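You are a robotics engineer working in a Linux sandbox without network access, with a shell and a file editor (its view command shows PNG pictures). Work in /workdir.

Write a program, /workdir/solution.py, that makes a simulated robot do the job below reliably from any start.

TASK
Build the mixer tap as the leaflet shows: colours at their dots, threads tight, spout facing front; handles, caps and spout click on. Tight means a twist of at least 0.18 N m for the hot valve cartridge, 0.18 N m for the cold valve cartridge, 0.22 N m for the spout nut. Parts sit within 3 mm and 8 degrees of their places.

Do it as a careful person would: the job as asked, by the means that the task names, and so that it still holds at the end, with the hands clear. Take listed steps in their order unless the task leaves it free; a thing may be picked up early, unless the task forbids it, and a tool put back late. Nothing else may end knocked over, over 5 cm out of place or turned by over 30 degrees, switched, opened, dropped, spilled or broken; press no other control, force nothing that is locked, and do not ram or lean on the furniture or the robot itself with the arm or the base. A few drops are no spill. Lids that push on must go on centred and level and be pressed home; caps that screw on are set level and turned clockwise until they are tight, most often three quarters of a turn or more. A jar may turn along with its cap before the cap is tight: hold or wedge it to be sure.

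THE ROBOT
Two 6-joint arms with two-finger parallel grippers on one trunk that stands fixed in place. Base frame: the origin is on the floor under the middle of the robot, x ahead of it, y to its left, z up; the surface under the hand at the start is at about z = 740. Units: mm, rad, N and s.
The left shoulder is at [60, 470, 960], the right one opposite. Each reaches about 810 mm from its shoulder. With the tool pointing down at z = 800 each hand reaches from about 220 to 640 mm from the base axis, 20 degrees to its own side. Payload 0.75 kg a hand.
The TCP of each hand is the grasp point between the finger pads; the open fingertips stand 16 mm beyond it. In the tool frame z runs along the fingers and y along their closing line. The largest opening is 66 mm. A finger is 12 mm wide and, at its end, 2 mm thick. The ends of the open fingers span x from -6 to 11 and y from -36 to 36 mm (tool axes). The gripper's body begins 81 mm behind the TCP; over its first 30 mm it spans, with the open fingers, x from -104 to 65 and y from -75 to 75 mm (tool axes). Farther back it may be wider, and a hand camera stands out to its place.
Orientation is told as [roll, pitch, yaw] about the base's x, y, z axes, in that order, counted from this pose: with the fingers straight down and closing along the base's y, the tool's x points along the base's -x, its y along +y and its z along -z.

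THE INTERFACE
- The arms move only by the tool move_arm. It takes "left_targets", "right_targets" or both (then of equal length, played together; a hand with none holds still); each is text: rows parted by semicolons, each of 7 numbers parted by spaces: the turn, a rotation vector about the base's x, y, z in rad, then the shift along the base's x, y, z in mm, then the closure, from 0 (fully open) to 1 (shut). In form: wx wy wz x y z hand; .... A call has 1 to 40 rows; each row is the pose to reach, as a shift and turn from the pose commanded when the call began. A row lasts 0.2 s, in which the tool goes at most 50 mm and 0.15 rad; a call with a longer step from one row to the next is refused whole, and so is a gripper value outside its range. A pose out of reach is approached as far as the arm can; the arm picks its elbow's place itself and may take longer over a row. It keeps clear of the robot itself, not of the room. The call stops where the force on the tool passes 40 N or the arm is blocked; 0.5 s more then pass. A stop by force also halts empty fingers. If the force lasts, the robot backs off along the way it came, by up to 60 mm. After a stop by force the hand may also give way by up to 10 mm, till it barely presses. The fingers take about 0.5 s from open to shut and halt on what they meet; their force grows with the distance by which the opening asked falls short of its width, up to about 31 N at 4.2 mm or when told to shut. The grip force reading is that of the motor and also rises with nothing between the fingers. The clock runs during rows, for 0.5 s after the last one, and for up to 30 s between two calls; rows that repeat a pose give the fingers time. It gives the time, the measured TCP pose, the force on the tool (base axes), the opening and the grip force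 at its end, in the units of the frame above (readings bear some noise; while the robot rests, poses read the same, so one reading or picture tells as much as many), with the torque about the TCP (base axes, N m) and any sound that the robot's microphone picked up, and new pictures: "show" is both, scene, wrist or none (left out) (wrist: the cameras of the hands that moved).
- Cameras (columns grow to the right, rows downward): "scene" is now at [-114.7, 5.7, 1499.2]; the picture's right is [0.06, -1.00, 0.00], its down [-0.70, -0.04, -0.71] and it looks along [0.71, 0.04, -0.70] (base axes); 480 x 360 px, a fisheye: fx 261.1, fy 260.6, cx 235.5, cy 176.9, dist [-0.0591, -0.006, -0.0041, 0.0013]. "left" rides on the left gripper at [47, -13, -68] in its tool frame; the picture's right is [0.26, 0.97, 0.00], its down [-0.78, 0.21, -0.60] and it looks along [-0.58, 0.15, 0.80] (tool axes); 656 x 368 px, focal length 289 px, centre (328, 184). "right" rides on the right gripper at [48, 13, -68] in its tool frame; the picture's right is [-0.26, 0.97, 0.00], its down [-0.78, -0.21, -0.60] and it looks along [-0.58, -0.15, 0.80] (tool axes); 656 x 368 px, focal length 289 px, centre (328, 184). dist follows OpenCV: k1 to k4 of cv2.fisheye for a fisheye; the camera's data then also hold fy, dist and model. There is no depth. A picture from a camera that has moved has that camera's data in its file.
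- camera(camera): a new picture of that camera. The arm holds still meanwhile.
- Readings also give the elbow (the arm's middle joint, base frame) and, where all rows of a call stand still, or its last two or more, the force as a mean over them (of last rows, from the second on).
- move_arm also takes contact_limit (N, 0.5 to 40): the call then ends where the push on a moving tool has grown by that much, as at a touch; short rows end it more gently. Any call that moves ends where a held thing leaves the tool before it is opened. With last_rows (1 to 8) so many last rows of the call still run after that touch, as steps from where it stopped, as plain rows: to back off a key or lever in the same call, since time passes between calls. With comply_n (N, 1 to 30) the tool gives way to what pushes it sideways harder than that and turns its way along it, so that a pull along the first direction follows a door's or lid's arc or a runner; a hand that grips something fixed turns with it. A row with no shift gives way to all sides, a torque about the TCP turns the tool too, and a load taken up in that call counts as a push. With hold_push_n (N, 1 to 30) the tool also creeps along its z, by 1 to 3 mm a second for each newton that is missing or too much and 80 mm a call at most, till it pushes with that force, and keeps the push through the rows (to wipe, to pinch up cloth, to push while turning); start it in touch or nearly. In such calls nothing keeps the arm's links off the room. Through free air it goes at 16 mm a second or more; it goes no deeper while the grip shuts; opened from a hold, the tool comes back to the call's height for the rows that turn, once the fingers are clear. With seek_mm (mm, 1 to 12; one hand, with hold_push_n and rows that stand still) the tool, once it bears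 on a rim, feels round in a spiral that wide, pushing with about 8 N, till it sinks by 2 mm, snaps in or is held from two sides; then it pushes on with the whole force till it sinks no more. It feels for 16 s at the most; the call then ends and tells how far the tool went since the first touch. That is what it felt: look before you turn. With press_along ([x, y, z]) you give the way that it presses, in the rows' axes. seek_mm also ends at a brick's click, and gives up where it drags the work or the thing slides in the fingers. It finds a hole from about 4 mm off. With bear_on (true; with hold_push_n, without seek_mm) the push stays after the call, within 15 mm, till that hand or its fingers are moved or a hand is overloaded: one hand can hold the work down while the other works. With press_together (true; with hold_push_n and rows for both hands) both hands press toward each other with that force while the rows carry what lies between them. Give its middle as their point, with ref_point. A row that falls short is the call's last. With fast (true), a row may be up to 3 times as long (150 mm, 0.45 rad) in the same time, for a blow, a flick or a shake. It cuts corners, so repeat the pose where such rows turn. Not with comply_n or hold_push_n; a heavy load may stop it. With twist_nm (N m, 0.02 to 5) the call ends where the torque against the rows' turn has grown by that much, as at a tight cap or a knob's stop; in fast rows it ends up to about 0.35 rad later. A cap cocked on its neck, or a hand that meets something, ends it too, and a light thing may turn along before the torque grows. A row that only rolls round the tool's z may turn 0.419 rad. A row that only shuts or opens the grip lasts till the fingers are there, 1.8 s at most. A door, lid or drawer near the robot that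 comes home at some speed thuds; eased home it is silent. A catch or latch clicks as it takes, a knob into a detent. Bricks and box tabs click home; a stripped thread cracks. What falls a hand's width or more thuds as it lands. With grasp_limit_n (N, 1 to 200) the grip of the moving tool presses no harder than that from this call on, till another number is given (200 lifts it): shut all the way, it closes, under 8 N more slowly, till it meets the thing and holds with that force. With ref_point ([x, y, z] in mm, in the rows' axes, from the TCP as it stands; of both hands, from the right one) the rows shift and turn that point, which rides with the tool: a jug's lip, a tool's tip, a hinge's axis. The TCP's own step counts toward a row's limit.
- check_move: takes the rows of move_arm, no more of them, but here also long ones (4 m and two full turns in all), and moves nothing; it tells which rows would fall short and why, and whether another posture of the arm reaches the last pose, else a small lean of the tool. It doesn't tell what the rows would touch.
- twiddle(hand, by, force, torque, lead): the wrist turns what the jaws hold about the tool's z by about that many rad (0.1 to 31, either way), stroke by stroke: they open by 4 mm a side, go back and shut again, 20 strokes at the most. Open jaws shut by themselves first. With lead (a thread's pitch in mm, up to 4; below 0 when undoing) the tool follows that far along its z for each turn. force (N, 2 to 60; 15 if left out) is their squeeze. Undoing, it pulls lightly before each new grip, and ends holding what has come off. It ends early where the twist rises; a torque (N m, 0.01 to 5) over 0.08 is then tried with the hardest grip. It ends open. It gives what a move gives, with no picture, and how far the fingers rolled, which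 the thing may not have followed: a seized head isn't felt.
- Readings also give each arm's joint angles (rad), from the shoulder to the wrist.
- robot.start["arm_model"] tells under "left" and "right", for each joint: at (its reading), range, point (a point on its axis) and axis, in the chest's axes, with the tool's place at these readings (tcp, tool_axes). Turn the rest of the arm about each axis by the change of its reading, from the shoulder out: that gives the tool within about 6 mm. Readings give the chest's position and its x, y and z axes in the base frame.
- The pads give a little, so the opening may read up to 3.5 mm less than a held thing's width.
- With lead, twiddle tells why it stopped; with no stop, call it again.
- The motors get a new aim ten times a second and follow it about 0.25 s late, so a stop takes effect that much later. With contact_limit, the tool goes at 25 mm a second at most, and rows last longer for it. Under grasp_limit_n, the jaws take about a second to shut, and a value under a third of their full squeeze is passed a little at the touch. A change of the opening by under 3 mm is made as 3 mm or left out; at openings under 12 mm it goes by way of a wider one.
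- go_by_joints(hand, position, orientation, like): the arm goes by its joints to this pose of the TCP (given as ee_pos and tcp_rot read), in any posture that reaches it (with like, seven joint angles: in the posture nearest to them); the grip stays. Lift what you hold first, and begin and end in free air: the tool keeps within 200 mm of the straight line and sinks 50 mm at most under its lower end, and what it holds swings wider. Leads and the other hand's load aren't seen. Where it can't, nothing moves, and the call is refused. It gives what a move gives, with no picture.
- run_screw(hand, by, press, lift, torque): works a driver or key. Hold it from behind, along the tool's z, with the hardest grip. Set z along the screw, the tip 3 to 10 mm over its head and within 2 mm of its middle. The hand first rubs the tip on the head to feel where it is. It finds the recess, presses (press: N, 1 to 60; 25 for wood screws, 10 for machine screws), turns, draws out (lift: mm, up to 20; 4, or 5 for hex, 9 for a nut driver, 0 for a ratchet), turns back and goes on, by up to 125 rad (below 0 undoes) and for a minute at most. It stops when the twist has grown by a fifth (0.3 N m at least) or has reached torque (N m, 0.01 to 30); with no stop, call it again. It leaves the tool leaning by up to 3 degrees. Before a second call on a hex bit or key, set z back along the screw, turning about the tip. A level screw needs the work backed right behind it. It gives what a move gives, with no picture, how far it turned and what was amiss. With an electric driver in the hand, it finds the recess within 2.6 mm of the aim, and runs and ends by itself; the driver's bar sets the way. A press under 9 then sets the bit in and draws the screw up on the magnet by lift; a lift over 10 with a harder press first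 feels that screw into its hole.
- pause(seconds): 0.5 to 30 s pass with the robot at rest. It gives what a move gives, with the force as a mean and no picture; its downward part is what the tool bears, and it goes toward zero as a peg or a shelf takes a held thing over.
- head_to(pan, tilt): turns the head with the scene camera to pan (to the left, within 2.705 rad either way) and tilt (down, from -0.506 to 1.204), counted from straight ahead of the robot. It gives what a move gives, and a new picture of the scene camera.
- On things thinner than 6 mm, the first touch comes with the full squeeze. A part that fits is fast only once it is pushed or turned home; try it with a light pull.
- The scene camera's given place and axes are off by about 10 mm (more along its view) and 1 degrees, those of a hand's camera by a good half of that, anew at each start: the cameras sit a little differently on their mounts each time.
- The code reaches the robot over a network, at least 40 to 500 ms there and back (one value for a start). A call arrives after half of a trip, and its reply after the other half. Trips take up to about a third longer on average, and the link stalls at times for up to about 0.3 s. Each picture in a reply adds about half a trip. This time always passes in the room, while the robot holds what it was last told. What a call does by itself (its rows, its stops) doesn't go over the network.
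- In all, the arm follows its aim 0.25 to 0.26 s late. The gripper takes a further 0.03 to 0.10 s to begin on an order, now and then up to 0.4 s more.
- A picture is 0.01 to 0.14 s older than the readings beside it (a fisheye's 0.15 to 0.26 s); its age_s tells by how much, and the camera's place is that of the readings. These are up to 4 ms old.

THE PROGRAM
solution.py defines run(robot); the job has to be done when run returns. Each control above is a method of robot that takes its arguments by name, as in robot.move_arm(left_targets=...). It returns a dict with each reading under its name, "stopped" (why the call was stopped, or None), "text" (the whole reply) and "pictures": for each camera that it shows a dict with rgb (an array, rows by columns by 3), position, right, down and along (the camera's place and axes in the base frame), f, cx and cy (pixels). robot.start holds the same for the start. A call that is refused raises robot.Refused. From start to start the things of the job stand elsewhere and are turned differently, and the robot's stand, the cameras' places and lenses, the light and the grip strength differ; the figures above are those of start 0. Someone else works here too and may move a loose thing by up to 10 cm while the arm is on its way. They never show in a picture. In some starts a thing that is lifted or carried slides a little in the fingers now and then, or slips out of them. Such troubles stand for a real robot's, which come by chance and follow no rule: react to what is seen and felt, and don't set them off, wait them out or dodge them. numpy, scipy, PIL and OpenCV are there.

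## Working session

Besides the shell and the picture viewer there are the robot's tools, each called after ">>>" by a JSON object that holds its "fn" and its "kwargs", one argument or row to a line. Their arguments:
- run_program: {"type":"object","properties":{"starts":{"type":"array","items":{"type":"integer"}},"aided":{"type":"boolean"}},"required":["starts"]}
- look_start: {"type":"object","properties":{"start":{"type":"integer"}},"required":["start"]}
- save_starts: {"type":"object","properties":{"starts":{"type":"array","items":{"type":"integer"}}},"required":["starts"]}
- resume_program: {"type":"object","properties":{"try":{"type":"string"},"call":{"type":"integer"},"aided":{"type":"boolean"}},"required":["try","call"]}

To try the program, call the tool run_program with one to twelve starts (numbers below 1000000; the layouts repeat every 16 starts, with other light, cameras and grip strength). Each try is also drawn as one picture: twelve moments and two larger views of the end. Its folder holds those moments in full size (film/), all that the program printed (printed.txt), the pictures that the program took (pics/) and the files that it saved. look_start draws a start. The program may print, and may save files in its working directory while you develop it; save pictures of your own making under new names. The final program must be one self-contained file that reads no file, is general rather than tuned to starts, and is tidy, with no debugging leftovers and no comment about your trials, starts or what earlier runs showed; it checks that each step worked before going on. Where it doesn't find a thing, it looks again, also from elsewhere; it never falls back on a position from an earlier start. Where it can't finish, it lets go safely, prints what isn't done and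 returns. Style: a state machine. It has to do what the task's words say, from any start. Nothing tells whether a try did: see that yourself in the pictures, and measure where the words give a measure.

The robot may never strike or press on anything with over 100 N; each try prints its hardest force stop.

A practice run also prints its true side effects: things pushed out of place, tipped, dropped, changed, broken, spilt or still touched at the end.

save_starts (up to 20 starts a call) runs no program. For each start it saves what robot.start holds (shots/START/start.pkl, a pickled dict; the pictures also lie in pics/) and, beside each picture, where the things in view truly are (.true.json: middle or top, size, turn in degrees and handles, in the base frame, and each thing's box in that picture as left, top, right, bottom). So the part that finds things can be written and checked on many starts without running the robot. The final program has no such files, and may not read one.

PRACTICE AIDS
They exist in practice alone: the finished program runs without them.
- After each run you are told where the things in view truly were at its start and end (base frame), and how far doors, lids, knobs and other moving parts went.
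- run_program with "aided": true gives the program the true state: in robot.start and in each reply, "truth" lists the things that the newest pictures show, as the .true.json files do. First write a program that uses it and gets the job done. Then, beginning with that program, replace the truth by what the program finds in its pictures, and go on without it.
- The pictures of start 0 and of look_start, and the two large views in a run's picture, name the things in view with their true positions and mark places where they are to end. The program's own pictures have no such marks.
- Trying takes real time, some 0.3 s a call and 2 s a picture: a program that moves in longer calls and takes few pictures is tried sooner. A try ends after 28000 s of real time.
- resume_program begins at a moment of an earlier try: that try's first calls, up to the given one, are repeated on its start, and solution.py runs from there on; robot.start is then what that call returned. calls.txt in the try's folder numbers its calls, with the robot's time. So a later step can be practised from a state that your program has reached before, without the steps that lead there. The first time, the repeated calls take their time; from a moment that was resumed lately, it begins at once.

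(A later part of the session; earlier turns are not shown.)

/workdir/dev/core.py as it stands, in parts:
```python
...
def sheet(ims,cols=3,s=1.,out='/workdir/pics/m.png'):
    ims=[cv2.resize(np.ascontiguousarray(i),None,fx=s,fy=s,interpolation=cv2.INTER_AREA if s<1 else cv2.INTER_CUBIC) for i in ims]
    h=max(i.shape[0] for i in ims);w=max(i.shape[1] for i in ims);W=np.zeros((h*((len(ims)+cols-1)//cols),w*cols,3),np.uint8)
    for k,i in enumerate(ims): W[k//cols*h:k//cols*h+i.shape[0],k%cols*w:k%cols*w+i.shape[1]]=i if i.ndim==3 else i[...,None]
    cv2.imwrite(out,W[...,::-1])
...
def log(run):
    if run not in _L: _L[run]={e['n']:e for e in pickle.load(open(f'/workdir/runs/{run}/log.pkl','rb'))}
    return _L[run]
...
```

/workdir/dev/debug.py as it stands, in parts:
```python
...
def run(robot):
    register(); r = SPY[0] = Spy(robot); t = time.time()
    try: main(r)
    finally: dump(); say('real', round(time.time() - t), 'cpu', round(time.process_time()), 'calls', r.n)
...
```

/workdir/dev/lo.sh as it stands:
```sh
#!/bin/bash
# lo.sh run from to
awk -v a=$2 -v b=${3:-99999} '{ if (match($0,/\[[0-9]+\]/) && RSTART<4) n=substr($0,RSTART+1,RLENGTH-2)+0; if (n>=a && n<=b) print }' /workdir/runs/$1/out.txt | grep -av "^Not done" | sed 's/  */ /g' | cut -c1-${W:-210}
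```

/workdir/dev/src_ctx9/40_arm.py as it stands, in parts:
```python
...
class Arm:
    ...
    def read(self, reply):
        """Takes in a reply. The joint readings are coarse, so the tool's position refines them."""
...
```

>>> {"fn": "run_program", "kwargs": {
  "starts": [77,78,79,80,81,82,83,84,85,86,87,88],
  "aided": true
}}

```text
start 77: the program crashed; ended at 3538 s after 1528 calls; force stops 0; side effects: hk handle cold is still touched; picture: runs/061_start77/film.png
truly, at the start (base frame, mm): valve seal middle [505.0, -177.0, 743.0], turned -157.0 degrees; chrome shroud middle [365.0, 97.0, 759.0], turned -44.0 degrees; chrome shroud middle [474.0, -281.0, 759.0], turned 16.0 degrees; nylon gland ring middle [648.0, 129.0, 743.0], turned 132.0 degrees; spout nut middle [663.0, -112.0, 750.0], turned -142.0 degrees; swan neck spout middle [589.0, -310.0, 835.0], turned -90.0 degrees; hot valve cartridge middle [472.0, 368.0, 753.0], turned -177.0 degrees; cold valve cartridge middle [427.0, 195.0, 753.0], turned 94.0 degrees; hot cross handle middle [598.0, 405.0, 755.0], turned -8.0 degrees; cold cross handle middle [355.0, -95.0, 755.0], turned 118.0 degrees; hot index cap middle [517.0, 240.0, 746.0], turned -15.0 degrees; cold index cap middle [681.0, -242.0, 746.0], turned 48.0 degrees
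truly, at the end (base frame, mm): chrome shroud middle [540.0, 75.0, 801.0], turned 25.0 degrees; chrome shroud middle [539.0, -76.0, 801.0], turned 107.0 degrees; nylon gland ring middle [694.0, 65.0, 743.0], turned 136.0 degrees; spout nut middle [540.0, 0.0, 798.0], turned -172.0 degrees; swan neck spout middle [589.0, -310.0, 835.0], turned -90.0 degrees; cold valve cartridge middle [540.0, -76.0, 809.0], turned 146.0 degrees; hot cross handle middle [540.0, 76.0, 841.0], turned 0.0 degrees; cold index cap middle [681.0, -242.0, 746.0], turned 48.0 degrees; leaflet middle [851.0, -20.0, 873.0], turned -84.0 degrees
GAVE UP [613] gland ring
DROP [1053] blue handle at [-146.  -82.  162.]
GAVE UP [1528] blue handle
left ['red cap', 'spout'] clock 3538
real 2365 cpu 131 calls 1528
Traceback (most recent call last):
  File "solution.py", line 1913, in run
    try: main(r)
         ~~~~^^^
  File "solution.py", line 1968, in main
    try: job.run(state)
         ~~~~~~~^^^^^^^
  File "solution.py", line 1409, in run
    state = getattr(self, state.name.lower())()
  File "solution.py", line 1933, in g
    t = time.process_time(); r = f(self)
                                 ~^^^^^^
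  File "solution.py", line 1444, in choose
    self.move = self.rescue()
                ~~~~~~~~~~~^^
  File "solution.py", line 1665, in rescue
    turn = max(index for index, step in enumerate(self.steps) if step.name == part.name)
ValueError: max() iterable argument is empty

start 78: the program crashed; ended at 2501 s after 1099 calls; force stops 0; side effects: none; picture: runs/061_start78/film.png
truly, at the start (base frame, mm): valve seal middle [400.0, 0.0, 743.0], turned 89.0 degrees; chrome shroud middle [610.0, -65.0, 759.0], turned -65.0 degrees; valve seal middle [570.0, -323.0, 743.0], turned 57.0 degrees; chrome shroud middle [579.0, -237.0, 759.0], turned -39.0 degrees; nylon gland ring middle [488.0, 150.0, 743.0], turned 107.0 degrees; spout nut middle [307.0, -151.0, 750.0], turned -124.0 degrees; swan neck spout middle [539.0, -460.0, 835.0], turned -90.0 degrees; hot valve cartridge middle [294.0, 51.0, 753.0], turned 46.0 degrees; cold valve cartridge middle [586.0, 15.0, 753.0], turned 168.0 degrees; hot cross handle middle [356.0, 258.0, 755.0], turned -152.0 degrees; cold cross handle middle [283.0, -244.0, 755.0], turned -36.0 degrees; hot index cap middle [366.0, -182.0, 746.0], turned 108.0 degrees; cold index cap middle [472.0, -392.0, 746.0], turned 178.0 degrees
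truly, at the end (base frame, mm): chrome shroud middle [491.0, -226.0, 801.0], turned -54.0 degrees; chrome shroud middle [490.0, -74.0, 801.0], turned -39.0 degrees; nylon gland ring middle [436.0, -60.0, 763.0], turned 72.0 degrees; spout nut middle [490.0, -150.0, 798.0], turned -158.0 degrees; swan neck spout middle [539.0, -460.0, 835.0], turned -90.0 degrees; hot valve cartridge middle [490.0, -74.0, 809.0], turned 99.0 degrees; hot cross handle middle [356.0, 23.0, 755.0], turned 179.0 degrees; cold cross handle middle [283.0, -244.0, 755.0], turned -36.0 degrees; hot index cap middle [366.0, -182.0, 746.0], turned 108.0 degrees; cold index cap middle [472.0, -392.0, 746.0], turned 178.0 degrees; leaflet middle [792.0, -79.0, 873.0], turned -86.0 degrees
DROP [428] gland ring at [-54.  90. 110.]
GAVE UP [872] gland ring
DROP [1094] red handle at [-135.  172.   60.]
left ['red handle', 'blue handle', 'red cap', 'blue cap', 'spout'] clock 2501
real 1783 cpu 209 calls 1099
Traceback (most recent call last):
  File "solution.py", line 1913, in run
    try: main(r)
         ~~~~^^^
  File "solution.py", line 1968, in main
    try: job.run(state)
         ~~~~~~~^^^^^^^
  File "solution.py", line 1409, in run
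    state = getattr(self, state.name.lower())()
  File "solution.py", line 1933, in g
    t = time.process_time(); r = f(self)
                                 ~^^^^^^
  File "solution.py", line 1444, in choose
    self.move = self.rescue()
                ~~~~~~~~~~~^^
  File "solution.py", line 1665, in rescue
    turn = max(index for index, step in enumerate(self.steps) if step.name == part.name)
ValueError: max() iterable argument is empty

start 79: the program crashed; ended at 5106 s after 1687 calls; force stops 0; side effects: none; picture: runs/061_start79/film.png
truly, at the start (base frame, mm): valve seal middle [378.0, 36.0, 743.0], turned 108.0 degrees; chrome shroud middle [298.0, 95.0, 759.0], turned 149.0 degrees; chrome shroud middle [391.0, -33.0, 759.0], turned -132.0 degrees; nylon gland ring middle [570.0, -210.0, 743.0], turned 58.0 degrees; spout nut middle [585.0, -118.0, 750.0], turned -178.0 degrees; swan neck spout middle [539.0, -310.0, 835.0], turned -90.0 degrees; hot valve cartridge middle [307.0, 247.0, 753.0], turned -75.0 degrees; cold valve cartridge middle [574.0, 36.0, 753.0], turned -152.0 degrees; hot cross handle middle [611.0, 196.0, 755.0], turned 134.0 degrees; cold cross handle middle [322.0, -141.0, 755.0], turned 75.0 degrees; hot index cap middle [599.0, 276.0, 746.0], turned -13.0 degrees; cold index cap middle [637.0, -227.0, 746.0], turned -115.0 degrees
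truly, at the end (base frame, mm): chrome shroud middle [491.0, 76.0, 801.0], turned 122.0 degrees; chrome shroud middle [490.0, -76.0, 801.0], turned -142.0 degrees; spout nut middle [490.0, 0.0, 798.0], turned 168.0 degrees; swan neck spout middle [498.0, -283.0, 752.0], turned 88.0 degrees; cold valve cartridge middle [490.0, -76.0, 809.0], turned -57.0 degrees; hot cross handle middle [490.0, 76.0, 841.0], turned 90.0 degrees; cold cross handle middle [490.0, -76.0, 841.0], turned 0.0 degrees; cold index cap middle [490.0, -76.0, 856.0], turned -65.0 degrees; leaflet middle [792.0, -13.0, 873.0], turned -83.0 degrees
DROP [451] gland ring at [  78. -209.   59.]
DROP [820] red handle at [121. 195.  55.]
DROP [910] red cap at [ 88. 211. 144.]
GAVE UP [1156] red cap
DROP [1203] spout at [  89. -243.  231.]
left ['spout'] clock 5106
real 3488 cpu 740 calls 1687
Traceback (most recent call last):
  File "solution.py", line 1913, in run
    try: main(r)
         ~~~~^^^
  File "solution.py", line 1968, in main
    try: job.run(state)
         ~~~~~~~^^^^^^^
  File "solution.py", line 1409, in run
    state = getattr(self, state.name.lower())()
  File "solution.py", line 1933, in g
    t = time.process_time(); r = f(self)
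                                 ~^^^^^^
  File "solution.py", line 1444, in choose
    self.move = self.rescue()
                ~~~~~~~~~~~^^
  File "solution.py", line 1665, in rescue
    turn = max(index for index, step in enumerate(self.steps) if step.name == part.name)
ValueError: max() iterable argument is empty

start 80: the program ran to its end; ended at 2182 s after 965 calls; force stops 0; side effects: none; picture: runs/061_start80/film.png
truly, at the start (base frame, mm): valve seal middle [314.0, 230.0, 743.0], turned -159.0 degrees; chrome shroud middle [598.0, 248.0, 759.0], turned -87.0 degrees; valve seal middle [335.0, 144.0, 743.0], turned 151.0 degrees; chrome shroud middle [291.0, -142.0, 759.0], turned -52.0 degrees; nylon gland ring middle [474.0, 325.0, 743.0], turned 135.0 degrees; spout nut middle [617.0, -309.0, 750.0], turned -172.0 degrees; swan neck spout middle [539.0, -210.0, 835.0], turned -90.0 degrees; hot valve cartridge middle [645.0, 377.0, 753.0], turned 123.0 degrees; cold valve cartridge middle [414.0, 149.0, 757.0], turned 141.0 degrees; hot cross handle middle [644.0, 101.0, 755.0], turned -165.0 degrees; cold cross handle middle [334.0, -47.0, 755.0], turned 126.0 degrees; hot index cap middle [459.0, 435.0, 746.0], turned 106.0 degrees; cold index cap middle [370.0, 92.0, 746.0], turned -59.0 degrees
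truly, at the end (base frame, mm): chrome shroud middle [490.0, 176.0, 801.0], turned -108.0 degrees; chrome shroud middle [490.0, 24.0, 801.0], turned 98.0 degrees; spout nut middle [490.0, 100.0, 798.0], turned -65.0 degrees; swan neck spout middle [451.0, 101.0, 865.0], turned -92.0 degrees; hot cross handle middle [490.0, 176.0, 841.0], turned 88.0 degrees; cold cross handle middle [490.0, 24.0, 841.0], turned -180.0 degrees
DROP [420] gland ring at [-15. 223. 123.]
DROP [711] red handle at [152.  -0. 127.]
DROP [791] red cap at [ -1. 264. 143.]
DROP [872] spout at [  90. -261.  231.]
left [] clock 2182
real 1717 cpu 158 calls 965

start 81: the program ran to its end; ended at 2218 s after 961 calls; force stops 0; side effects: none; picture: runs/061_start81/film.png
truly, at the start (base frame, mm): valve seal middle [601.0, -165.0, 743.0], turned 35.0 degrees; chrome shroud middle [371.0, -180.0, 759.0], turned 60.0 degrees; valve seal middle [345.0, -57.0, 743.0], turned -18.0 degrees; chrome shroud middle [626.0, -240.0, 759.0], turned -161.0 degrees; nylon gland ring middle [337.0, -379.0, 743.0], turned 126.0 degrees; spout nut middle [496.0, -343.0, 750.0], turned -104.0 degrees; swan neck spout middle [539.0, -460.0, 835.0], turned -90.0 degrees; hot valve cartridge middle [324.0, 174.0, 753.0], turned 149.0 degrees; cold valve cartridge middle [263.0, 84.0, 753.0], turned -32.0 degrees; hot cross handle middle [435.0, 252.0, 755.0], turned 9.0 degrees; cold cross handle middle [602.0, -363.0, 755.0], turned 38.0 degrees; cold index cap middle [669.0, -352.0, 746.0], turned 79.0 degrees
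truly, at the end (base frame, mm): chrome shroud middle [490.0, -73.0, 801.0], turned -11.0 degrees; chrome shroud middle [491.0, -226.0, 801.0], turned -122.0 degrees; spout nut middle [490.0, -150.0, 798.0], turned -96.0 degrees; swan neck spout middle [451.0, -151.0, 865.0], turned -89.0 degrees; hot cross handle middle [490.0, -74.0, 841.0], turned 0.0 degrees; cold cross handle middle [490.0, -226.0, 841.0], turned -90.0 degrees; hot index cap middle [490.0, -74.0, 856.0], turned -79.0 degrees
DROP [418] gland ring at [ -71. -151.  147.]
DROP [725] blue handle at [ 105. -214.  141.]
DROP [801] blue cap at [ 175. -204.   69.]
DROP [851] spout at [  75. -165.  232.]
left [] clock 2218
real 1990 cpu 279 calls 961

start 82: the program ran to its end; ended at 4057 s after 1546 calls; force stops 0; side effects: none; picture: runs/061_start82/film.png
truly, at the start (base frame, mm): valve seal middle [429.0, 345.0, 743.0], turned 142.0 degrees; chrome shroud middle [647.0, 362.0, 759.0], turned -46.0 degrees; valve seal middle [426.0, -137.0, 743.0], turned 47.0 degrees; chrome shroud middle [369.0, -253.0, 759.0], turned 178.0 degrees; nylon gland ring middle [520.0, -179.0, 743.0], turned -3.0 degrees; spout nut middle [698.0, -201.0, 750.0], turned -91.0 degrees; swan neck spout middle [539.0, -260.0, 835.0], turned -90.0 degrees; hot valve cartridge middle [445.0, 434.0, 753.0], turned 127.0 degrees; cold valve cartridge middle [506.0, 208.0, 753.0], turned 150.0 degrees; hot cross handle middle [333.0, 200.0, 755.0], turned -49.0 degrees; cold cross handle middle [283.0, -227.0, 755.0], turned -32.0 degrees; hot index cap middle [590.0, 57.0, 746.0], turned -103.0 degrees; cold index cap middle [599.0, -54.0, 746.0], turned -41.0 degrees
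truly, at the end (base frame, mm): chrome shroud middle [490.0, 126.0, 801.0], turned -75.0 degrees; chrome shroud middle [490.0, -26.0, 801.0], turned 0.0 degrees; spout nut middle [490.0, 50.0, 798.0], turned -55.0 degrees; swan neck spout middle [616.0, -2.0, 752.0], turned -108.0 degrees; hot cross handle middle [490.0, 126.0, 841.0], turned -90.0 degrees; cold cross handle middle [490.0, -26.0, 841.0], turned -179.0 degrees
DROP [541] gland ring at [  21. -126.  132.]
DROP [933] red handle at [-130.  136.  143.]
DROP [1070] red cap at [-133.  -54.   72.]
DROP [1154] spout at [ 100. -258.  234.]
left ['spout'] clock 4056
real 3037 cpu 661 calls 1546

start 83: the program crashed; ended at 1873 s after 879 calls; force stops 0; side effects: none; picture: runs/061_start83/film.png
truly, at the start (base frame, mm): valve seal middle [289.0, 185.0, 743.0], turned 174.0 degrees; chrome shroud middle [312.0, 5.0, 759.0], turned -98.0 degrees; valve seal middle [393.0, 41.0, 743.0], turned 17.0 degrees; chrome shroud middle [427.0, -182.0, 759.0], turned -141.0 degrees; nylon gland ring middle [419.0, 288.0, 743.0], turned -18.0 degrees; spout nut middle [367.0, 149.0, 750.0], turned -75.0 degrees; swan neck spout middle [539.0, -260.0, 835.0], turned -90.0 degrees; hot valve cartridge middle [595.0, 383.0, 753.0], turned 85.0 degrees; cold valve cartridge middle [577.0, 21.0, 753.0], turned 3.0 degrees; hot cross handle middle [624.0, 150.0, 755.0], turned -142.0 degrees; cold cross handle middle [287.0, -266.0, 755.0], turned -20.0 degrees; hot index cap middle [627.0, 225.0, 746.0], turned -112.0 degrees; cold index cap middle [527.0, -165.0, 746.0], turned 125.0 degrees
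truly, at the end (base frame, mm): chrome shroud middle [490.0, 125.0, 801.0], turned -82.0 degrees; chrome shroud middle [490.0, -25.0, 801.0], turned 27.0 degrees; spout nut middle [490.0, 50.0, 798.0], turned 134.0 degrees; swan neck spout middle [539.0, -260.0, 835.0], turned -90.0 degrees; hot cross handle middle [620.0, 128.0, 758.0], turned -159.0 degrees; cold cross handle middle [287.0, -266.0, 755.0], turned -20.0 degrees; hot index cap middle [627.0, 225.0, 746.0], turned -112.0 degrees; leaflet middle [802.0, 159.0, 873.0], turned -95.0 degrees
DROP [461] gland ring at [-63. 221. 136.]
DROP [776] red handle at [133. 100. 127.]
GAVE UP [879] red handle
left ['blue handle', 'blue cap', 'spout'] clock 1873
real 1462 cpu 162 calls 879
Traceback (most recent call last):
  File "solution.py", line 1913, in run
    try: main(r)
         ~~~~^^^
  File "solution.py", line 1968, in main
    try: job.run(state)
         ~~~~~~~^^^^^^^
  File "solution.py", line 1409, in run
    state = getattr(self, state.name.lower())()
  File "solution.py", line 1933, in g
    t = time.process_time(); r = f(self)
                                 ~^^^^^^
  File "solution.py", line 1444, in choose
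    self.move = self.rescue()
                ~~~~~~~~~~~^^
  File "solution.py", line 1665, in rescue
    turn = max(index for index, step in enumerate(self.steps) if step.name == part.name)
ValueError: max() iterable argument is empty

start 84: the program ran to its end; ended at 2352 s after 1062 calls; force stops 0; side effects: none; picture: runs/061_start84/film.png
truly, at the start (base frame, mm): chrome shroud middle [427.0, 458.0, 759.0], turned 64.0 degrees; chrome shroud middle [441.0, -91.0, 759.0], turned 30.0 degrees; nylon gland ring middle [432.0, 335.0, 743.0], turned -37.0 degrees; spout nut middle [353.0, 205.0, 750.0], turned -152.0 degrees; swan neck spout middle [539.0, -160.0, 835.0], turned -90.0 degrees; hot valve cartridge middle [406.0, 89.0, 753.0], turned 13.0 degrees; cold valve cartridge middle [610.0, 436.0, 753.0], turned 131.0 degrees; hot cross handle middle [316.0, 439.0, 755.0], turned 5.0 degrees; cold cross handle middle [575.0, -44.0, 755.0], turned 0.0 degrees; hot index cap middle [373.0, 299.0, 746.0], turned -135.0 degrees; cold index cap middle [369.0, 102.0, 746.0], turned 8.0 degrees
truly, at the end (base frame, mm): chrome shroud middle [490.0, 226.0, 801.0], turned 34.0 degrees; chrome shroud middle [490.0, 74.0, 801.0], turned 10.0 degrees; spout nut middle [490.0, 150.0, 798.0], turned -165.0 degrees; swan neck spout middle [451.0, 151.0, 865.0], turned -91.0 degrees; hot cross handle middle [490.0, 226.0, 841.0], turned -90.0 degrees; cold cross handle middle [490.0, 74.0, 841.0], turned 0.0 degrees; cold index cap middle [490.0, 74.0, 856.0], turned -49.0 degrees
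DROP [455] gland ring at [-13.  98. 137.]
DROP [726] blue handle at [-111. -166.   60.]
DROP [804] blue cap at [-75. -64. 145.]
DROP [857] spout at [  96. -286.  233.]
left [] clock 2352
real 2047 cpu 311 calls 1062

start 85: the program crashed; ended at 3308 s after 1442 calls; force stops 0; side effects: none; picture: runs/061_start85/film.png
truly, at the start (base frame, mm): valve seal middle [296.0, 253.0, 743.0], turned -82.0 degrees; chrome shroud middle [367.0, 87.0, 759.0], turned -93.0 degrees; valve seal middle [289.0, 192.0, 743.0], turned -33.0 degrees; chrome shroud middle [462.0, -120.0, 759.0], turned -122.0 degrees; nylon gland ring middle [566.0, 31.0, 743.0], turned -162.0 degrees; spout nut middle [297.0, 71.0, 750.0], turned -52.0 degrees; swan neck spout middle [539.0, -210.0, 835.0], turned -90.0 degrees; hot valve cartridge middle [323.0, 330.0, 753.0], turned -32.0 degrees; cold valve cartridge middle [646.0, 146.0, 753.0], turned 145.0 degrees; hot cross handle middle [638.0, 375.0, 755.0], turned 45.0 degrees; cold cross handle middle [326.0, -154.0, 755.0], turned -151.0 degrees; cold index cap middle [624.0, 75.0, 746.0], turned 43.0 degrees
truly, at the end (base frame, mm): chrome shroud middle [491.0, 25.0, 801.0], turned -63.0 degrees; nylon gland ring middle [422.0, 98.0, 757.0], turned 93.0 degrees; spout nut middle [490.0, 100.0, 798.0], turned -75.0 degrees; swan neck spout middle [539.0, -210.0, 835.0], turned -90.0 degrees; cold valve cartridge middle [490.0, 24.0, 809.0], turned 167.0 degrees; hot cross handle middle [490.0, 176.0, 841.0], turned 0.0 degrees; cold cross handle middle [277.0, -42.0, 755.0], turned -131.0 degrees
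DROP [501] gland ring at [-24. -26.  87.]
GAVE UP [1174] gland ring
DROP [1433] blue handle at [-143. -222.  131.]
left ['blue handle', 'red cap', 'blue cap', 'spout'] clock 3307
real 2333 cpu 267 calls 1442
Traceback (most recent call last):
  File "solution.py", line 1913, in run
    try: main(r)
         ~~~~^^^
  File "solution.py", line 1968, in main
    try: job.run(state)
         ~~~~~~~^^^^^^^
  File "solution.py", line 1409, in run
    state = getattr(self, state.name.lower())()
  File "solution.py", line 1933, in g
    t = time.process_time(); r = f(self)
                                 ~^^^^^^
  File "solution.py", line 1444, in choose
    self.move = self.rescue()
                ~~~~~~~~~~~^^
  File "solution.py", line 1665, in rescue
    turn = max(index for index, step in enumerate(self.steps) if step.name == part.name)
ValueError: max() iterable argument is empty

start 86: the program ran to its end; ended at 3168 s after 1423 calls; force stops 1, the hardest at 40 N; side effects: none; picture: runs/061_start86/film.png
truly, at the start (base frame, mm): valve seal middle [573.0, 165.0, 743.0], turned -28.0 degrees; chrome shroud middle [439.0, 282.0, 759.0], turned 96.0 degrees; valve seal middle [325.0, -18.0, 743.0], turned -123.0 degrees; chrome shroud middle [482.0, -199.0, 759.0], turned 45.0 degrees; nylon gland ring middle [368.0, 86.0, 743.0], turned -171.0 degrees; spout nut middle [645.0, 105.0, 750.0], turned 173.0 degrees; swan neck spout middle [539.0, -310.0, 835.0], turned -90.0 degrees; hot valve cartridge middle [308.0, 104.0, 753.0], turned -139.0 degrees; cold valve cartridge middle [372.0, 219.0, 753.0], turned 75.0 degrees; hot cross handle middle [667.0, 306.0, 755.0], turned 137.0 degrees; cold cross handle middle [287.0,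 -253.0, 755.0], turned 136.0 degrees; hot index cap middle [589.0, -6.0, 746.0], turned -49.0 degrees; cold index cap middle [623.0, -420.0, 746.0], turned 91.0 degrees
truly, at the end (base frame, mm): chrome shroud middle [490.0, 75.0, 801.0], turned 147.0 degrees; chrome shroud middle [490.0, -75.0, 801.0], turned 61.0 degrees; spout nut middle [490.0, 0.0, 798.0], turned 164.0 degrees; swan neck spout middle [451.0, 0.0, 865.0], turned -90.0 degrees; hot cross handle middle [490.0, 76.0, 841.0], turned 90.0 degrees; cold cross handle middle [490.0, -76.0, 841.0], turned -90.0 degrees; hot index cap middle [490.0, 76.0, 856.0], turned 96.0 degrees
DROP [487] gland ring at [-10.   6.  86.]
DROP [878] blue handle at [-122. -196.  151.]
DROP [1017] red cap at [-136.  -54.  140.]
DROP [1253] spout at [  96. -307.  225.]
left [] clock 3168
real 2379 cpu 292 calls 1423

start 87: the program ran to its end; ended at 2896 s after 1154 calls; force stops 0; side effects: none; picture: runs/061_start87/film.png
truly, at the start (base frame, mm): chrome shroud middle [549.0, 184.0, 759.0], turned 38.0 degrees; valve seal middle [351.0, -116.0, 743.0], turned 22.0 degrees; chrome shroud middle [511.0, -94.0, 759.0], turned 134.0 degrees; nylon gland ring middle [572.0, 37.0, 743.0], turned -131.0 degrees; spout nut middle [587.0, -137.0, 750.0], turned 96.0 degrees; swan neck spout middle [489.0, -260.0, 835.0], turned -90.0 degrees; hot valve cartridge middle [319.0, 97.0, 753.0], turned 3.0 degrees; cold valve cartridge middle [298.0, 259.0, 753.0], turned -9.0 degrees; hot cross handle middle [282.0, 388.0, 755.0], turned 84.0 degrees; cold cross handle middle [425.0, -155.0, 755.0], turned 180.0 degrees; cold index cap middle [393.0, -232.0, 746.0], turned -34.0 degrees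; leaflet middle [723.0, 119.0, 873.0], turned -91.0 degrees
truly, at the end (base frame, mm): chrome shroud middle [441.0, 126.0, 801.0], turned 28.0 degrees; chrome shroud middle [440.0, -26.0, 801.0], turned -174.0 degrees; spout nut middle [440.0, 50.0, 798.0], turned 147.0 degrees; swan neck spout middle [401.0, 51.0, 865.0], turned -91.0 degrees; hot cross handle middle [440.0, 126.0, 841.0], turned 179.0 degrees; cold cross handle middle [440.0, -26.0, 841.0], turned -90.0 degrees
DROP [502] gland ring at [113. -16.  79.]
DROP [817] red handle at [-143.  329.  144.]
DROP [905] red cap at [-183.  -15.  115.]
DROP [987] spout at [  90. -253.  232.]
left [] clock 2896
real 2295 cpu 326 calls 1154

start 88: the program ran to its end; ended at 2115 s after 927 calls; force stops 0; side effects: none; picture: runs/061_start88/film.png
truly, at the start (base frame, mm): valve seal middle [584.0, 195.0, 743.0], turned -36.0 degrees; chrome shroud middle [242.0, 140.0, 759.0], turned 46.0 degrees; valve seal middle [430.0, -160.0, 743.0], turned 127.0 degrees; chrome shroud middle [298.0, -33.0, 759.0], turned -75.0 degrees; nylon gland ring middle [256.0, -98.0, 743.0], turned 71.0 degrees; spout nut middle [558.0, 5.0, 750.0], turned -59.0 degrees; swan neck spout middle [489.0, -210.0, 835.0], turned -90.0 degrees; hot valve cartridge middle [323.0, 76.0, 753.0], turned 7.0 degrees; cold valve cartridge middle [579.0, 116.0, 753.0], turned -58.0 degrees; hot cross handle middle [391.0, 322.0, 755.0], turned 90.0 degrees; cold cross handle middle [443.0, -322.0, 755.0], turned 47.0 degrees; cold index cap middle [356.0, 234.0, 746.0], turned 159.0 degrees; leaflet middle [729.0, 127.0, 873.0], turned -89.0 degrees
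truly, at the end (base frame, mm): chrome shroud middle [439.0, 25.0, 801.0], turned 176.0 degrees; chrome shroud middle [439.0, 176.0, 801.0], turned -58.0 degrees; spout nut middle [440.0, 100.0, 798.0], turned 11.0 degrees; swan neck spout middle [401.0, 102.0, 865.0], turned -92.0 degrees; hot cross handle middle [440.0, 176.0, 841.0], turned 180.0 degrees; cold cross handle middle [440.0, 24.0, 841.0], turned 1.0 degrees; cold index cap middle [440.0, 24.0, 856.0], turned 118.0 degrees
DROP [419] gland ring at [-158. -170.   96.]
DROP [656] red handle at [-40. 221.  86.]
DROP [774] blue cap at [-77. 131.  83.]
DROP [824] spout at [  90. -308.  177.]
left [] clock 2115
real 1703 cpu 181 calls 927
```

```bash
cd /workdir; dev/lo.sh 061_start77 500 615 | grep -av "fit see_body" | cut -c1-150 | grep -av "stroke" | head -90
```

```text
 [512] fit measure 0.88 65 r[-0.8 0.2 -0. ] t[-0. -0.2 -0.8]
 [514] fit measure 0.85 66 r[0.4 1.5 0. ] t[-0.7 0.3 0.2]
 measured blue cartridge (array([-0.1, 0.8, -0. ]), array([-0. , -0.1, -0.9]))
 truth [('hot valve cartridge', [540.0, 76.0, 809.0], 0, 165.0), ('cold valve cartridge', [540.0, -76.0, 809.0], 0, 146.0)]
[514] t=1014 CHOOSE gland ring
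 plan left 3.7 at [648. 128. 744.] pick h140 l-30 put h150 l-30 to [540. -1. 798.] cpu 0.2
[514] t=1014 FETCH gland ring
 [518] fit see_part 0.00 0 r[0. 0. 0.] t[0. 0. 0.]
FETCH: the gland ring is not where it was
[518] t=1034 RECOVER gland ring
[520] t=1038 SURVEY gland ring
 [525] found [('gland ring', [693.0, 64.0, 744.0])] 0.2
[525] t=1056 CHOOSE gland ring
CHOOSE: neither hand can get the gland ring to its place
[525] t=1056 RECOVER gland ring
[527] t=1062 SURVEY gland ring
 [531] found [('gland ring', [694.0, 64.0, 744.0])] 0.2
[531] t=1079 CHOOSE gland ring
CHOOSE: neither hand can get the gland ring to its place
[531] t=1079 RECOVER gland ring
[533] t=1084 SURVEY gland ring
 [538] found [('gland ring', [693.0, 64.0, 744.0])] 0.2
[538] t=1102 CHOOSE gland ring
CHOOSE: neither hand can get the gland ring to its place
[538] t=1102 RECOVER gland ring
[540] t=1107 SURVEY gland ring
 [544] found [('gland ring', [693.0, 64.0, 744.0])] 0.2
[544] t=1125 CHOOSE gland ring
CHOOSE: neither hand can get the gland ring to its place
[544] t=1125 RECOVER gland ring
[546] t=1130 SURVEY gland ring
 [551] found [('gland ring', [693.0, 64.0, 744.0])] 0.2
[551] t=1148 CHOOSE gland ring
CHOOSE: neither hand can get the gland ring to its place
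[551] t=1148 RECOVER gland ring
[553] t=1153 SURVEY gland ring
 [558] found [('gland ring', [693.0, 64.0, 744.0])] 0.2
[558] t=1172 CHOOSE gland ring
CHOOSE: neither hand can get the gland ring to its place
[558] t=1172 RECOVER gland ring
[560] t=1177 SURVEY gland ring
 [564] found [('gland ring', [693.0, 64.0, 744.0])] 0.2
[564] t=1194 CHOOSE gland ring
CHOOSE: neither hand can get the gland ring to its place
[564] t=1194 RECOVER gland ring
[566] t=1200 SURVEY gland ring
 [571] found [('gland ring', [693.0, 64.0, 744.0])] 0.2
[571] t=1218 CHOOSE gland ring
CHOOSE: neither hand can get the gland ring to its place
[571] t=1218 RECOVER gland ring
[573] t=1222 SURVEY gland ring
 [578] found [('gland ring', [693.0, 64.0, 744.0])] 0.2
[578] t=1241 CHOOSE gland ring
CHOOSE: neither hand can get the gland ring to its place
[578] t=1241 RECOVER gland ring
[580] t=1246 SURVEY gland ring
 [584] found [('gland ring', [693.0, 64.0, 744.0])] 0.2
[584] t=1264 CHOOSE gland ring
CHOOSE: neither hand can get the gland ring to its place
[584] t=1264 RECOVER gland ring
[586] t=1269 SURVEY gland ring
 [591] found [('gland ring', [693.0, 64.0, 744.0])] 0.2
[591] t=1287 CHOOSE gland ring
CHOOSE: neither hand can get the gland ring to its place
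[591] t=1287 RECOVER gland ring
[593] t=1292 SURVEY gland ring
 [597] found [('gland ring', [693.0, 64.0, 744.0])] 0.2
[597] t=1309 CHOOSE gland ring
CHOOSE: neither hand can get the gland ring to its place
[597] t=1309 RECOVER gland ring
[599] t=1315 SURVEY gland ring
 [604] found [('gland ring', [693.0, 64.0, 744.0])] 0.2
[604] t=1333 CHOOSE gland ring
CHOOSE: neither hand can get the gland ring to its place
[604] t=1333 RECOVER gland ring
[606] t=1338 SURVEY gland ring
 [611] found [('gland ring', [693.0, 64.0, 744.0])] 0.2
[611] t=1356 CHOOSE gland ring
CHOOSE: neither hand can get the gland ring to its place
[611] t=1356 RECOVER gland ring
[613] t=1362 CHOOSE nut
 plan right 3.0 at [ 663. -113. 753.] pick h50 l40 put h20 l40 to [540. -1. 794.] cpu 0.2
[613] t=1362 FETCH nut
```

```bash
cd /workdir; cat > dev/brief.sh <<'E'
#!/bin/bash
# brief.sh run from to : plans, finds and setbacks only
/workdir/dev/lo.sh $1 $2 $3 | grep -a "DROP\|plan\|found\|^[A-Z_]*: \|truth\|heard\|LAY_DOWN\|close" | sed 's/ cpu.*//; s/the commanded.*//' | cut -c1-${W:-150} | awk '{k=$0; gsub(/\[[0-9]+\] /,"",k); if (k==p) {c++} else {if (c) print "   x" c+1; c=0; print}; p=k}'
E
chmod +x dev/brief.sh; echo 77; dev/brief.sh 061_start77 1050 1528 | head -50; echo 83; dev/brief.sh 061_start83 775 879 | head -14
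```

```text
77
 [1051] ~~ heard: thud
   x2
 [1053] DROP blue handle [-146. -82. 162.] [([540.0, 76.0, 841.0], 0, 0.0), ([150.0, 82.0, 64.0], 23, 151.0)]
CARRY: test drop
 [1059] found [('gland ring', [693.0, 64.0, 744.0])] 0.2
 [1061] found [] 0.0
   x12
SURVEY: the blue handle was not found
 [1094] found [] 0.0
   x12
SURVEY: the blue handle was not found
 [1128] found [] 0.0
   x12
SURVEY: the blue handle was not found
 [1162] found [] 0.0
   x12
SURVEY: the blue handle was not found
 [1196] found [] 0.0
   x12
SURVEY: the blue handle was not found
 [1230] found [] 0.0
   x12
SURVEY: the blue handle was not found
 [1264] found [] 0.0
   x12
SURVEY: the blue handle was not found
 [1298] found [] 0.0
   x12
SURVEY: the blue handle was not found
 [1330] found [] 0.0
   x12
SURVEY: the blue handle was not found
 [1363] found [] 0.0
   x12
SURVEY: the blue handle was not found
 [1397] found [] 0.0
   x12
SURVEY: the blue handle was not found
 [1431] found [] 0.0
   x12
SURVEY: the blue handle was not found
 [1465] found [] 0.0
   x12
SURVEY: the blue handle was not found
 [1499] found [] 0.0
   x12
SURVEY: the blue handle was not found
83
 [776] DROP red handle [133. 100. 127.] [([624.0, 150.0, 755.0], 0, -143.0), ([287.0, -266.0, 755.0], 0, -20.0)]
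CARRY: test drop
 [782] found [('red handle', [649.0, 143.0, 759.0])] 3.8
 plan left 3.4 at [649. 143. 759.] pick h1 l30 put h45 l30 to [514. 120. 828.]
 [788] close w 23.8
FETCH: the left arm was stopped: stopped in row 5 (left hand): the held thing left the tool; 
 [796] found [('red handle', [642.0, 117.0, 761.0])] 4.4
CHOOSE: neither hand can get the red handle to its place
 [803] found [('red handle', [643.0, 117.0, 761.0])] 4.3
CHOOSE: neither hand can get the red handle to its place
 [809] found [('red handle', [642.0, 117.0, 761.0])] 4.5
CHOOSE: neither hand can get the red handle to its place
 [816] found [('red handle', [642.0, 117.0, 761.0])] 4.9
CHOOSE: neither hand can get the red handle to its place
```

```bash
cd /workdir; sed -n 60,100p dev/core.py | cut -c1-200; sed -n 40,83p dev/debug.py | cut -c1-200; cat dev/plan.py | head -30
```

```text
        N=n+6*len(S);Hs=np.zeros((N,N));g=np.zeros(N);stats=[]
        for i,s in enumerate(S):
            v=s['view'];cam=cams[i]@displacement(tw[i],piv);sh_=scene(par,s,cam);e=outline(v,sh_,cam,v.hidden)
            if e is None: stats.append(0);continue
            off,sh=find_edges(v,e,reach);P=np.vstack([x.points for x in sh_]);idx=cKDTree(P).query(e.points)[1]
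            seen=apply(cam,e.points);pull=(np.c_[e.normals,-(e.normals*seen[:,:2]).sum(1)/seen[:,2]]*v.focal/seen[:,2:])@cam[:3,:3]
            J=np.zeros((len(off),N))
            for k,f in enumerate(free): J[:,k]=((np.vstack([x.points for x in scene({**par,f:par[f]+.01},s,cam)])-P)[idx]*pull).sum(1)/.01
            J[:,n+6*i:n+6*i+6]=np.c_[np.cross(e.points-piv,pull),pull]
            w=e.weights*np.clip((sh-2)/5,0,1)/(1+(off/(.4*reach))**2)**2/.64;Hs+=J.T*w@J;g+=J.T@(w*off);stats.append(np.average((abs(off)<1.2)&(sh>3),weights=e.weights))
        pr=np.r_[[1/sd.get(f,3)**2 for f in free],np.concatenate([1/(np.array(SD[s['ctx']])*[DEG,DEG,DEG,1,1,1])**2 for s in S])]
        x=np.r_[[(par[f]-p0[f])*(f in sd) for f in free],tw.ravel()];st=np.linalg.solve(Hs+np.diag(pr),g-pr*x)
        for k,f in enumerate(free): par[f]+=st[k]
        tw+=st[n:].reshape(-1,6)
    C=np.sqrt(np.diag(inv(Hs+np.diag(pr))));say(' '.join(f'{f}={par[f]:.2f}({C[k]:.2f})' for k,f in enumerate(free)));say('share',np.array(stats));
    return par,[c@displacement(t,piv) for c,t in zip(cams,tw)],tw
def zoom(s,shapes,cam,centre,mm,px=260,label=''):
    v=s['view']; half=int(mm*v.focal/apply(cam,centre)[2]); k=max(2,int(np.ceil(px/2/half)))
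    return cv2.resize(crop(v,shapes,cam,centre,half,k,''),(px,px),interpolation=cv2.INTER_AREA)

def fits(name,*runs):
    S=[]
    for run in [os.path.basename(r) for p in runs for r in sorted(glob.glob(f'/workdir/runs/{p}*'))]:
        if not os.path.exists(f'/workdir/runs/{run}/fits.pkl'): continue
        for s in pickle.load(open(f'/workdir/runs/{run}/fits.pkl','rb')):
            if name not in s['name']: continue
            rgb=cv2.imdecode(log(run)[s['n']]['d']['pictures'][s['side']]['rgb'],1); v=s['view']=View(rgb*s['gain'],s['focal'],s['centre'])
            v.hidden=np.unpackbits(np.frombuffer(zlib.decompress(s['hidden']),np.uint8)).reshape(v.height,v.width)>0; s['run']=run; S.append(s)
        _L.clear()
    return S
def replay(run,n):
    s=max(k for k in states(run) if k<n); job,st=load_state(run,s); job.__dict__.setdefault('daring',0); job.bench.__dict__.setdefault('dropped',set())
    side=log(run)[n]['kw']['camera']; job.arm=[a for a in job.arms if a.side==side][0]; view=view_at(run,n,job.arm); job.see_body(view); return job,view
def true_parts(run,n,word): return [t for t in log(run)[n]['d']['truth'] if word in t['name']]
def true_offset(run,n,job):
    b=[t for k in log(run) if k<=n for t in log(run)[k]['d'].get('truth',[]) if 'body' in t['name']][-1]; return job.bench.body.place[:3,3]*[1,1,0]-np.array(b['centre'])*[1,1,0]
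def unlog(): _L.clear()
    if QUIET[0]: return m
    fr = sys._getframe(1); fr = fr.f_back if fr.f_code.co_name == 'sight' else fr
    if fr.f_code.co_name in ('see_part', 'see_held', 'measure'):
        part = fr.f_locals['part']; arm = fr.f_locals['self'].arm
        FITS.append(dict(n=SPY[0].n, side=arm.side, gain=arm.gain, name=part.name, ctx=fr.f_code.co_name, share=m.share, hidden=zlib.compress(np.packbits(view.hidden).tobytes()), focal=view.focal, cen
                         prior=frame @ part.place, fit=frame @ displacement(m.twist, pivot) @ part.place, frame=frame, width=arm.width))
    txt = f'{m.share:.2f} {m.count:.0f} r{np.round(m.twist[:3] / DEG, 1)} t{np.round(m.twist[3:], 1)}'
    if VERBOSE: print(f'  [{SPY[0].n}] fit', sys._getframe(2 if sys._getframe(1).f_code.co_name == 'sight' else 1).f_code.co_name, txt)
    snap(view, shapes, frame @ displacement(m.twist, pivot), txt)
    return m
_discover = Bench.discover
def discover(self, view, camera, *a, **k):
    QUIET[0] = 1; before = list(self.things); t = time.process_time()
    try: _discover(self, view, camera, *a, **k)
    finally: QUIET[0] = 0
    new = [t for t in self.things if t not in before]
    print(f'  [{SPY[0].n}] found', [(t.name, t.middle.round().tolist()) for t in new], round(time.process_time() - t, 1))
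DISC = []
if 'core' not in __name__: Bench.discover = discover
VERBOSE = True
def dump():
    pickle.dump(LOG, open('log.pkl', 'wb')); pickle.dump(FITS, open('fits.pkl', 'wb'))
def save_state(state):
    pickle.dump(state, open(f'state{SPY[0].n:04d}.pkl', 'wb'))
def truth(name):
    return [(t['centre'], t['yaw'], t['tilt']) for t in SPY[0].truth if name in t['name']]
def register():
    import types
    m = types.ModuleType(__name__); m.__dict__.update(globals()); sys.modules[__name__] = m
class Loader(pickle.Unpickler):
    def find_class(s, m, n):
        return globals()[n] if n in globals() and not m.startswith(('numpy', 'builtins', 'scipy')) else super().find_class(m, n)
def load_state(run, n):
    job, state = Loader(open(f'/workdir/runs/{run}/state{n:04d}.pkl', 'rb')).load()
    return job, state
Kind.__reduce__ = lambda k: (kind_named, ([n for n in KINDS if KINDS[n] is k][0],))
def kind_named(n): return KINDS[n]
def run(robot):
    register(); r = SPY[0] = Spy(robot); t = time.time()
    try: main(r)
    finally: dump(); say('real', round(time.time() - t), 'cpu', round(time.process_time()), 'calls', r.n)
def rx(a):
    c, s = np.cos(a), np.sin(a)
    return np.array([[1, 0, 0], [0, c, -s], [0, s, c]])
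exec(open('/workdir/dev/core.py').read())
RUNS={0:'036_start0',1:'035_start1',2:'037_start2',3:'037_start3',4:'035_start4',6:'036_start6',7:'036_start7',13:'036_start13',**{k:f'038_start{k}' for k in (5,8,9,10,11,12,14,15)}}
def world(k):
    run=RUNS[k]
    for s in states(run):
        job,st=load_state(run,s)
        if st in('choose','fetch'): break
    job.start_step(); job.origin=None; [setattr(t,'handy',False) for t in job.bench.things]; return job
def simulate(job,out):
    while job.steps:
        t0=time.time()
        if not [t for t in job.bench.loose() if t.name==job.step.name]: out.append(f'{job.step.name}:MISSING'); job.steps.pop(0); continue
        things=list(job.bench.things)
        try: job.choose()
        except Setback as e:
            job.bench.things=things; p=[t for t in job.bench.loose() if t.name==job.step.name][0]; out.append(f'{job.step.name}:FAIL{p.middle[:2].round()}'); p.place=job.seat(job.step.home); p.fitted=True; job.steps.pop(0); continue
        m=job.move; relay=not m.fits; short=''.join(w[:3] for w in m.thing.name.split())
        if VERBOSE: print(f'{m.thing.name:15s} {m.arm.side:5s} {m.cost:5.1f} at {m.thing.middle[:2].round()} pick {hl(m.pick)} r{m.pick[2,1]:.2f} put {hl(m.put)}', ('RELAY',m.target[:2,3].round()) if relay else '', round(time.time()-t0,1))
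        if m.cost>4.5 or relay: out.append(f"{short}:{m.cost:.0f}{'D'*job.daring}{'R'*int(relay)}{'!'*(m.thing.name!=job.step.name)}"+(f'({time.time()-t0:.0f}s)' if time.time()-t0>8 else ''))
        m.thing.place=m.target
        if relay: continue
        if m.thing.name in SCREWED and STROKES:
            k=job.planner(m.thing).stroke(m.thing)
            if k.cost>6: out.append(f'stroke {short}:{k.cost:.0f}x{len(k.turns)}')
        m.thing.place=job.seat(job.step.home); m.thing.fitted=True; job.steps.pop(0)
STROKES=True
if __name__=='__main__':
    VERBOSE='-v' in sys.argv
    for k in [int(a) for a in sys.argv[1:] if a.isdigit()]:
        out=[]; t=time.time(); simulate(world(k),out); print(k,' '.join(out),f'{time.time()-t:.0f}s',flush=True)
```

```bash
cd /workdir; echo 79cap; dev/brief.sh 061_start79 908 1156 | head -24; echo 79spout; dev/brief.sh 061_start79 1200 1700 | grep -av "found \[\]" | head -24; echo 82; dev/brief.sh 061_start82 1150 1600 | grep -av "found \[\]"| head -24
```

```text
79cap
 [908] ~~ heard: thud
 [910] DROP red cap [ 88. 211. 144.] [([606.0, 209.0, 746.0], 180, 178.0), ([637.0, -227.0, 746.0], 0, -115.0)]
CARRY: test drop
 [915] found [('red cap', [611.0, 204.0, 746.0])] 2.7
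 plan left 26.2 at [611. 204. 746.] pick h90 l-40 put h-96 l50 to [361. 6. 749.]
 [924] close w 18.0
[925] t=2058 LAY_DOWN red cap
 [941] found [('red cap', [355.0, -0.0, 749.0])] 2.5
 plan left 9.4 at [355. -0. 749.] pick h-88 l45 put h70 l-44 to [280. 0. 740.]
 [947] close w 18.0
[948] t=2121 LAY_DOWN red cap
 [964] found [] 2.0
 [966] found [] 0.0
   x2
 [970] found [('red cap', [282.0, -1.0, 749.0])] 2.1
 plan right 8.0 at [282. -1. 749.] pick h-18 l-32 put h15 l35 to [358. -1. 744.]
FETCH: the red cap is not where it was
 [982] found [] 2.5
 [986] found [] 0.0
   x2
 [990] found [('red cap', [282.0, -1.0, 749.0])] 2.5
 plan right 10.4 at [282. -1. 749.] pick h155 l47 put h-80 l-44 to [360. 0. 740.]
FETCH: the red cap is not where it was
 [1003] found [('red cap', [282.0, -1.0, 749.0])] 2.5
79spout
 [1201] ~~ heard: thud
 [1203] DROP spout [ 89. -243. 231.] [([490.0, 0.0, 798.0], 0, 168.0), ([498.0, -283.0, 752.0], 92, 88.0)]
CARRY: test drop
 [1207] found [('red cap', [365.0, 30.0, 749.0])] 1.6
   x3
   x2
SURVEY: the spout was not found
   x2
SURVEY: the spout was not found
   x2
SURVEY: the spout was not found
SURVEY: the spout was not found
   x2
SURVEY: the spout was not found
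   x4
   x2
SURVEY: the spout was not found
   x2
SURVEY: the spout was not found
   x2
SURVEY: the spout was not found
   x2
   x2
SURVEY: the spout was not found
82
 [1152] ~~ heard: thud
 [1154] DROP spout [ 100. -258. 234.] [([490.0, 50.0, 798.0], 0, -55.0), ([616.0, -2.0, 752.0], 92, -108.0)]
CARRY: test drop
 [1179] found [('spout', [577.0, -0.0, 752.0])] 4.4
CHOOSE: neither hand can get the spout to its place
 [1207] found [('spout', [655.0, -7.0, 752.0])] 3.5
CHOOSE: neither hand can get the spout to its place
   x2
 [1235] found [('spout', [575.0, 0.0, 752.0])] 3.5
CHOOSE: neither hand can get the spout to its place
   x2
 [1263] found [('spout', [655.0, -6.0, 752.0])] 3.2
CHOOSE: neither hand can get the spout to its place
 [1291] found [('spout', [576.0, 1.0, 752.0])] 3.5
 plan right 32.7 at [576. 1. 752.] pick h-99 l-46 put h101 l44 to [491. 56. 784.]
CHOOSE: neither hand can get the spout to its place
 [1321] found [('spout', [578.0, 1.0, 752.0])] 3.4
CHOOSE: neither hand can get the spout to its place
 [1349] found [('spout', [576.0, 1.0, 752.0])] 2.9
CHOOSE: neither hand can get the spout to its place
 [1378] found [('spout', [576.0, -2.0, 752.0])] 3.4
CHOOSE: neither hand can get the spout to its place
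   x2
 [1406] found [('spout', [576.0, -2.0, 752.0])] 3.4
```

```bash
cd /workdir; cat > dev/raw.py <<'E'
# raw.py run n1 n2 ... : raw pictures (hand pictures turned upright)
exec(open('/workdir/dev/core.py').read())
ims=[]
for a in sys.argv[1:]:
    if '_' in a: run=a; continue
    L=log(run); n=min(k for k in L if k>=int(a) and L[k]['d']['pictures']); c,p=next(iter(L[n]['d']['pictures'].items()))
    im=cv2.imdecode(p['rgb'],1); im=np.ascontiguousarray(im if c=='scene' else im[::-1,::-1]); cv2.putText(im,f'{run[-2:]} {n} {c}',(4,16),0,.55,(255,255,0),1); ims.append(im)
sheet(ims,3 if len(ims)>4 else 2,.9 if len(ims)>4 else 1)
E
python3 dev/raw.py 061_start79 964 970 973 1209 061_start82 1179 1207; dev/lo.sh 061_start79 970 976;  dev/lo.sh 061_start79 1203 1240 | grep -a found | tr '\n' ' '
```

```text
 [970] fit see_body 0.95 234 r[0.1 0.1 0. ] t[-0.1 0.4 -0.7]
 [970] found [('red cap', [282.0, -1.0, 749.0])] 2.1
[970] t=2177 CHOOSE red cap
 plan right 8.0 at [282. -1. 749.] pick h-18 l-32 put h15 l35 to [358. -1. 744.] cpu 3.5
[970] t=2177 FETCH red cap
 [975] fit see_body 0.00 0 r[0. 0. 0.] t[0. 0. 0.]
 [975] fit see_part 0.29 12 r[ 0.2 0.6 -1.6] t[ 0.5 -0.2 -0.1]
FETCH: the red cap is not where it was
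[975] t=2204 RECOVER red cap
 [1207] found [('red cap', [365.0, 30.0, 749.0])] 1.6  [1210] found [] 3.3  [1213] found [] 0.0  [1215] found [] 0.0  [1217] found [] 0.0  [1222] found [] 6.0  [1224] found [] 2.8  [1226] found [] 0.0  [1228] found [] 3.4  [1231] found [] 0.0  [1233] found [] 0.0  [1235] found [] 6.4  [1237] found [] 2.5  [1240] found [] 8.7 
```

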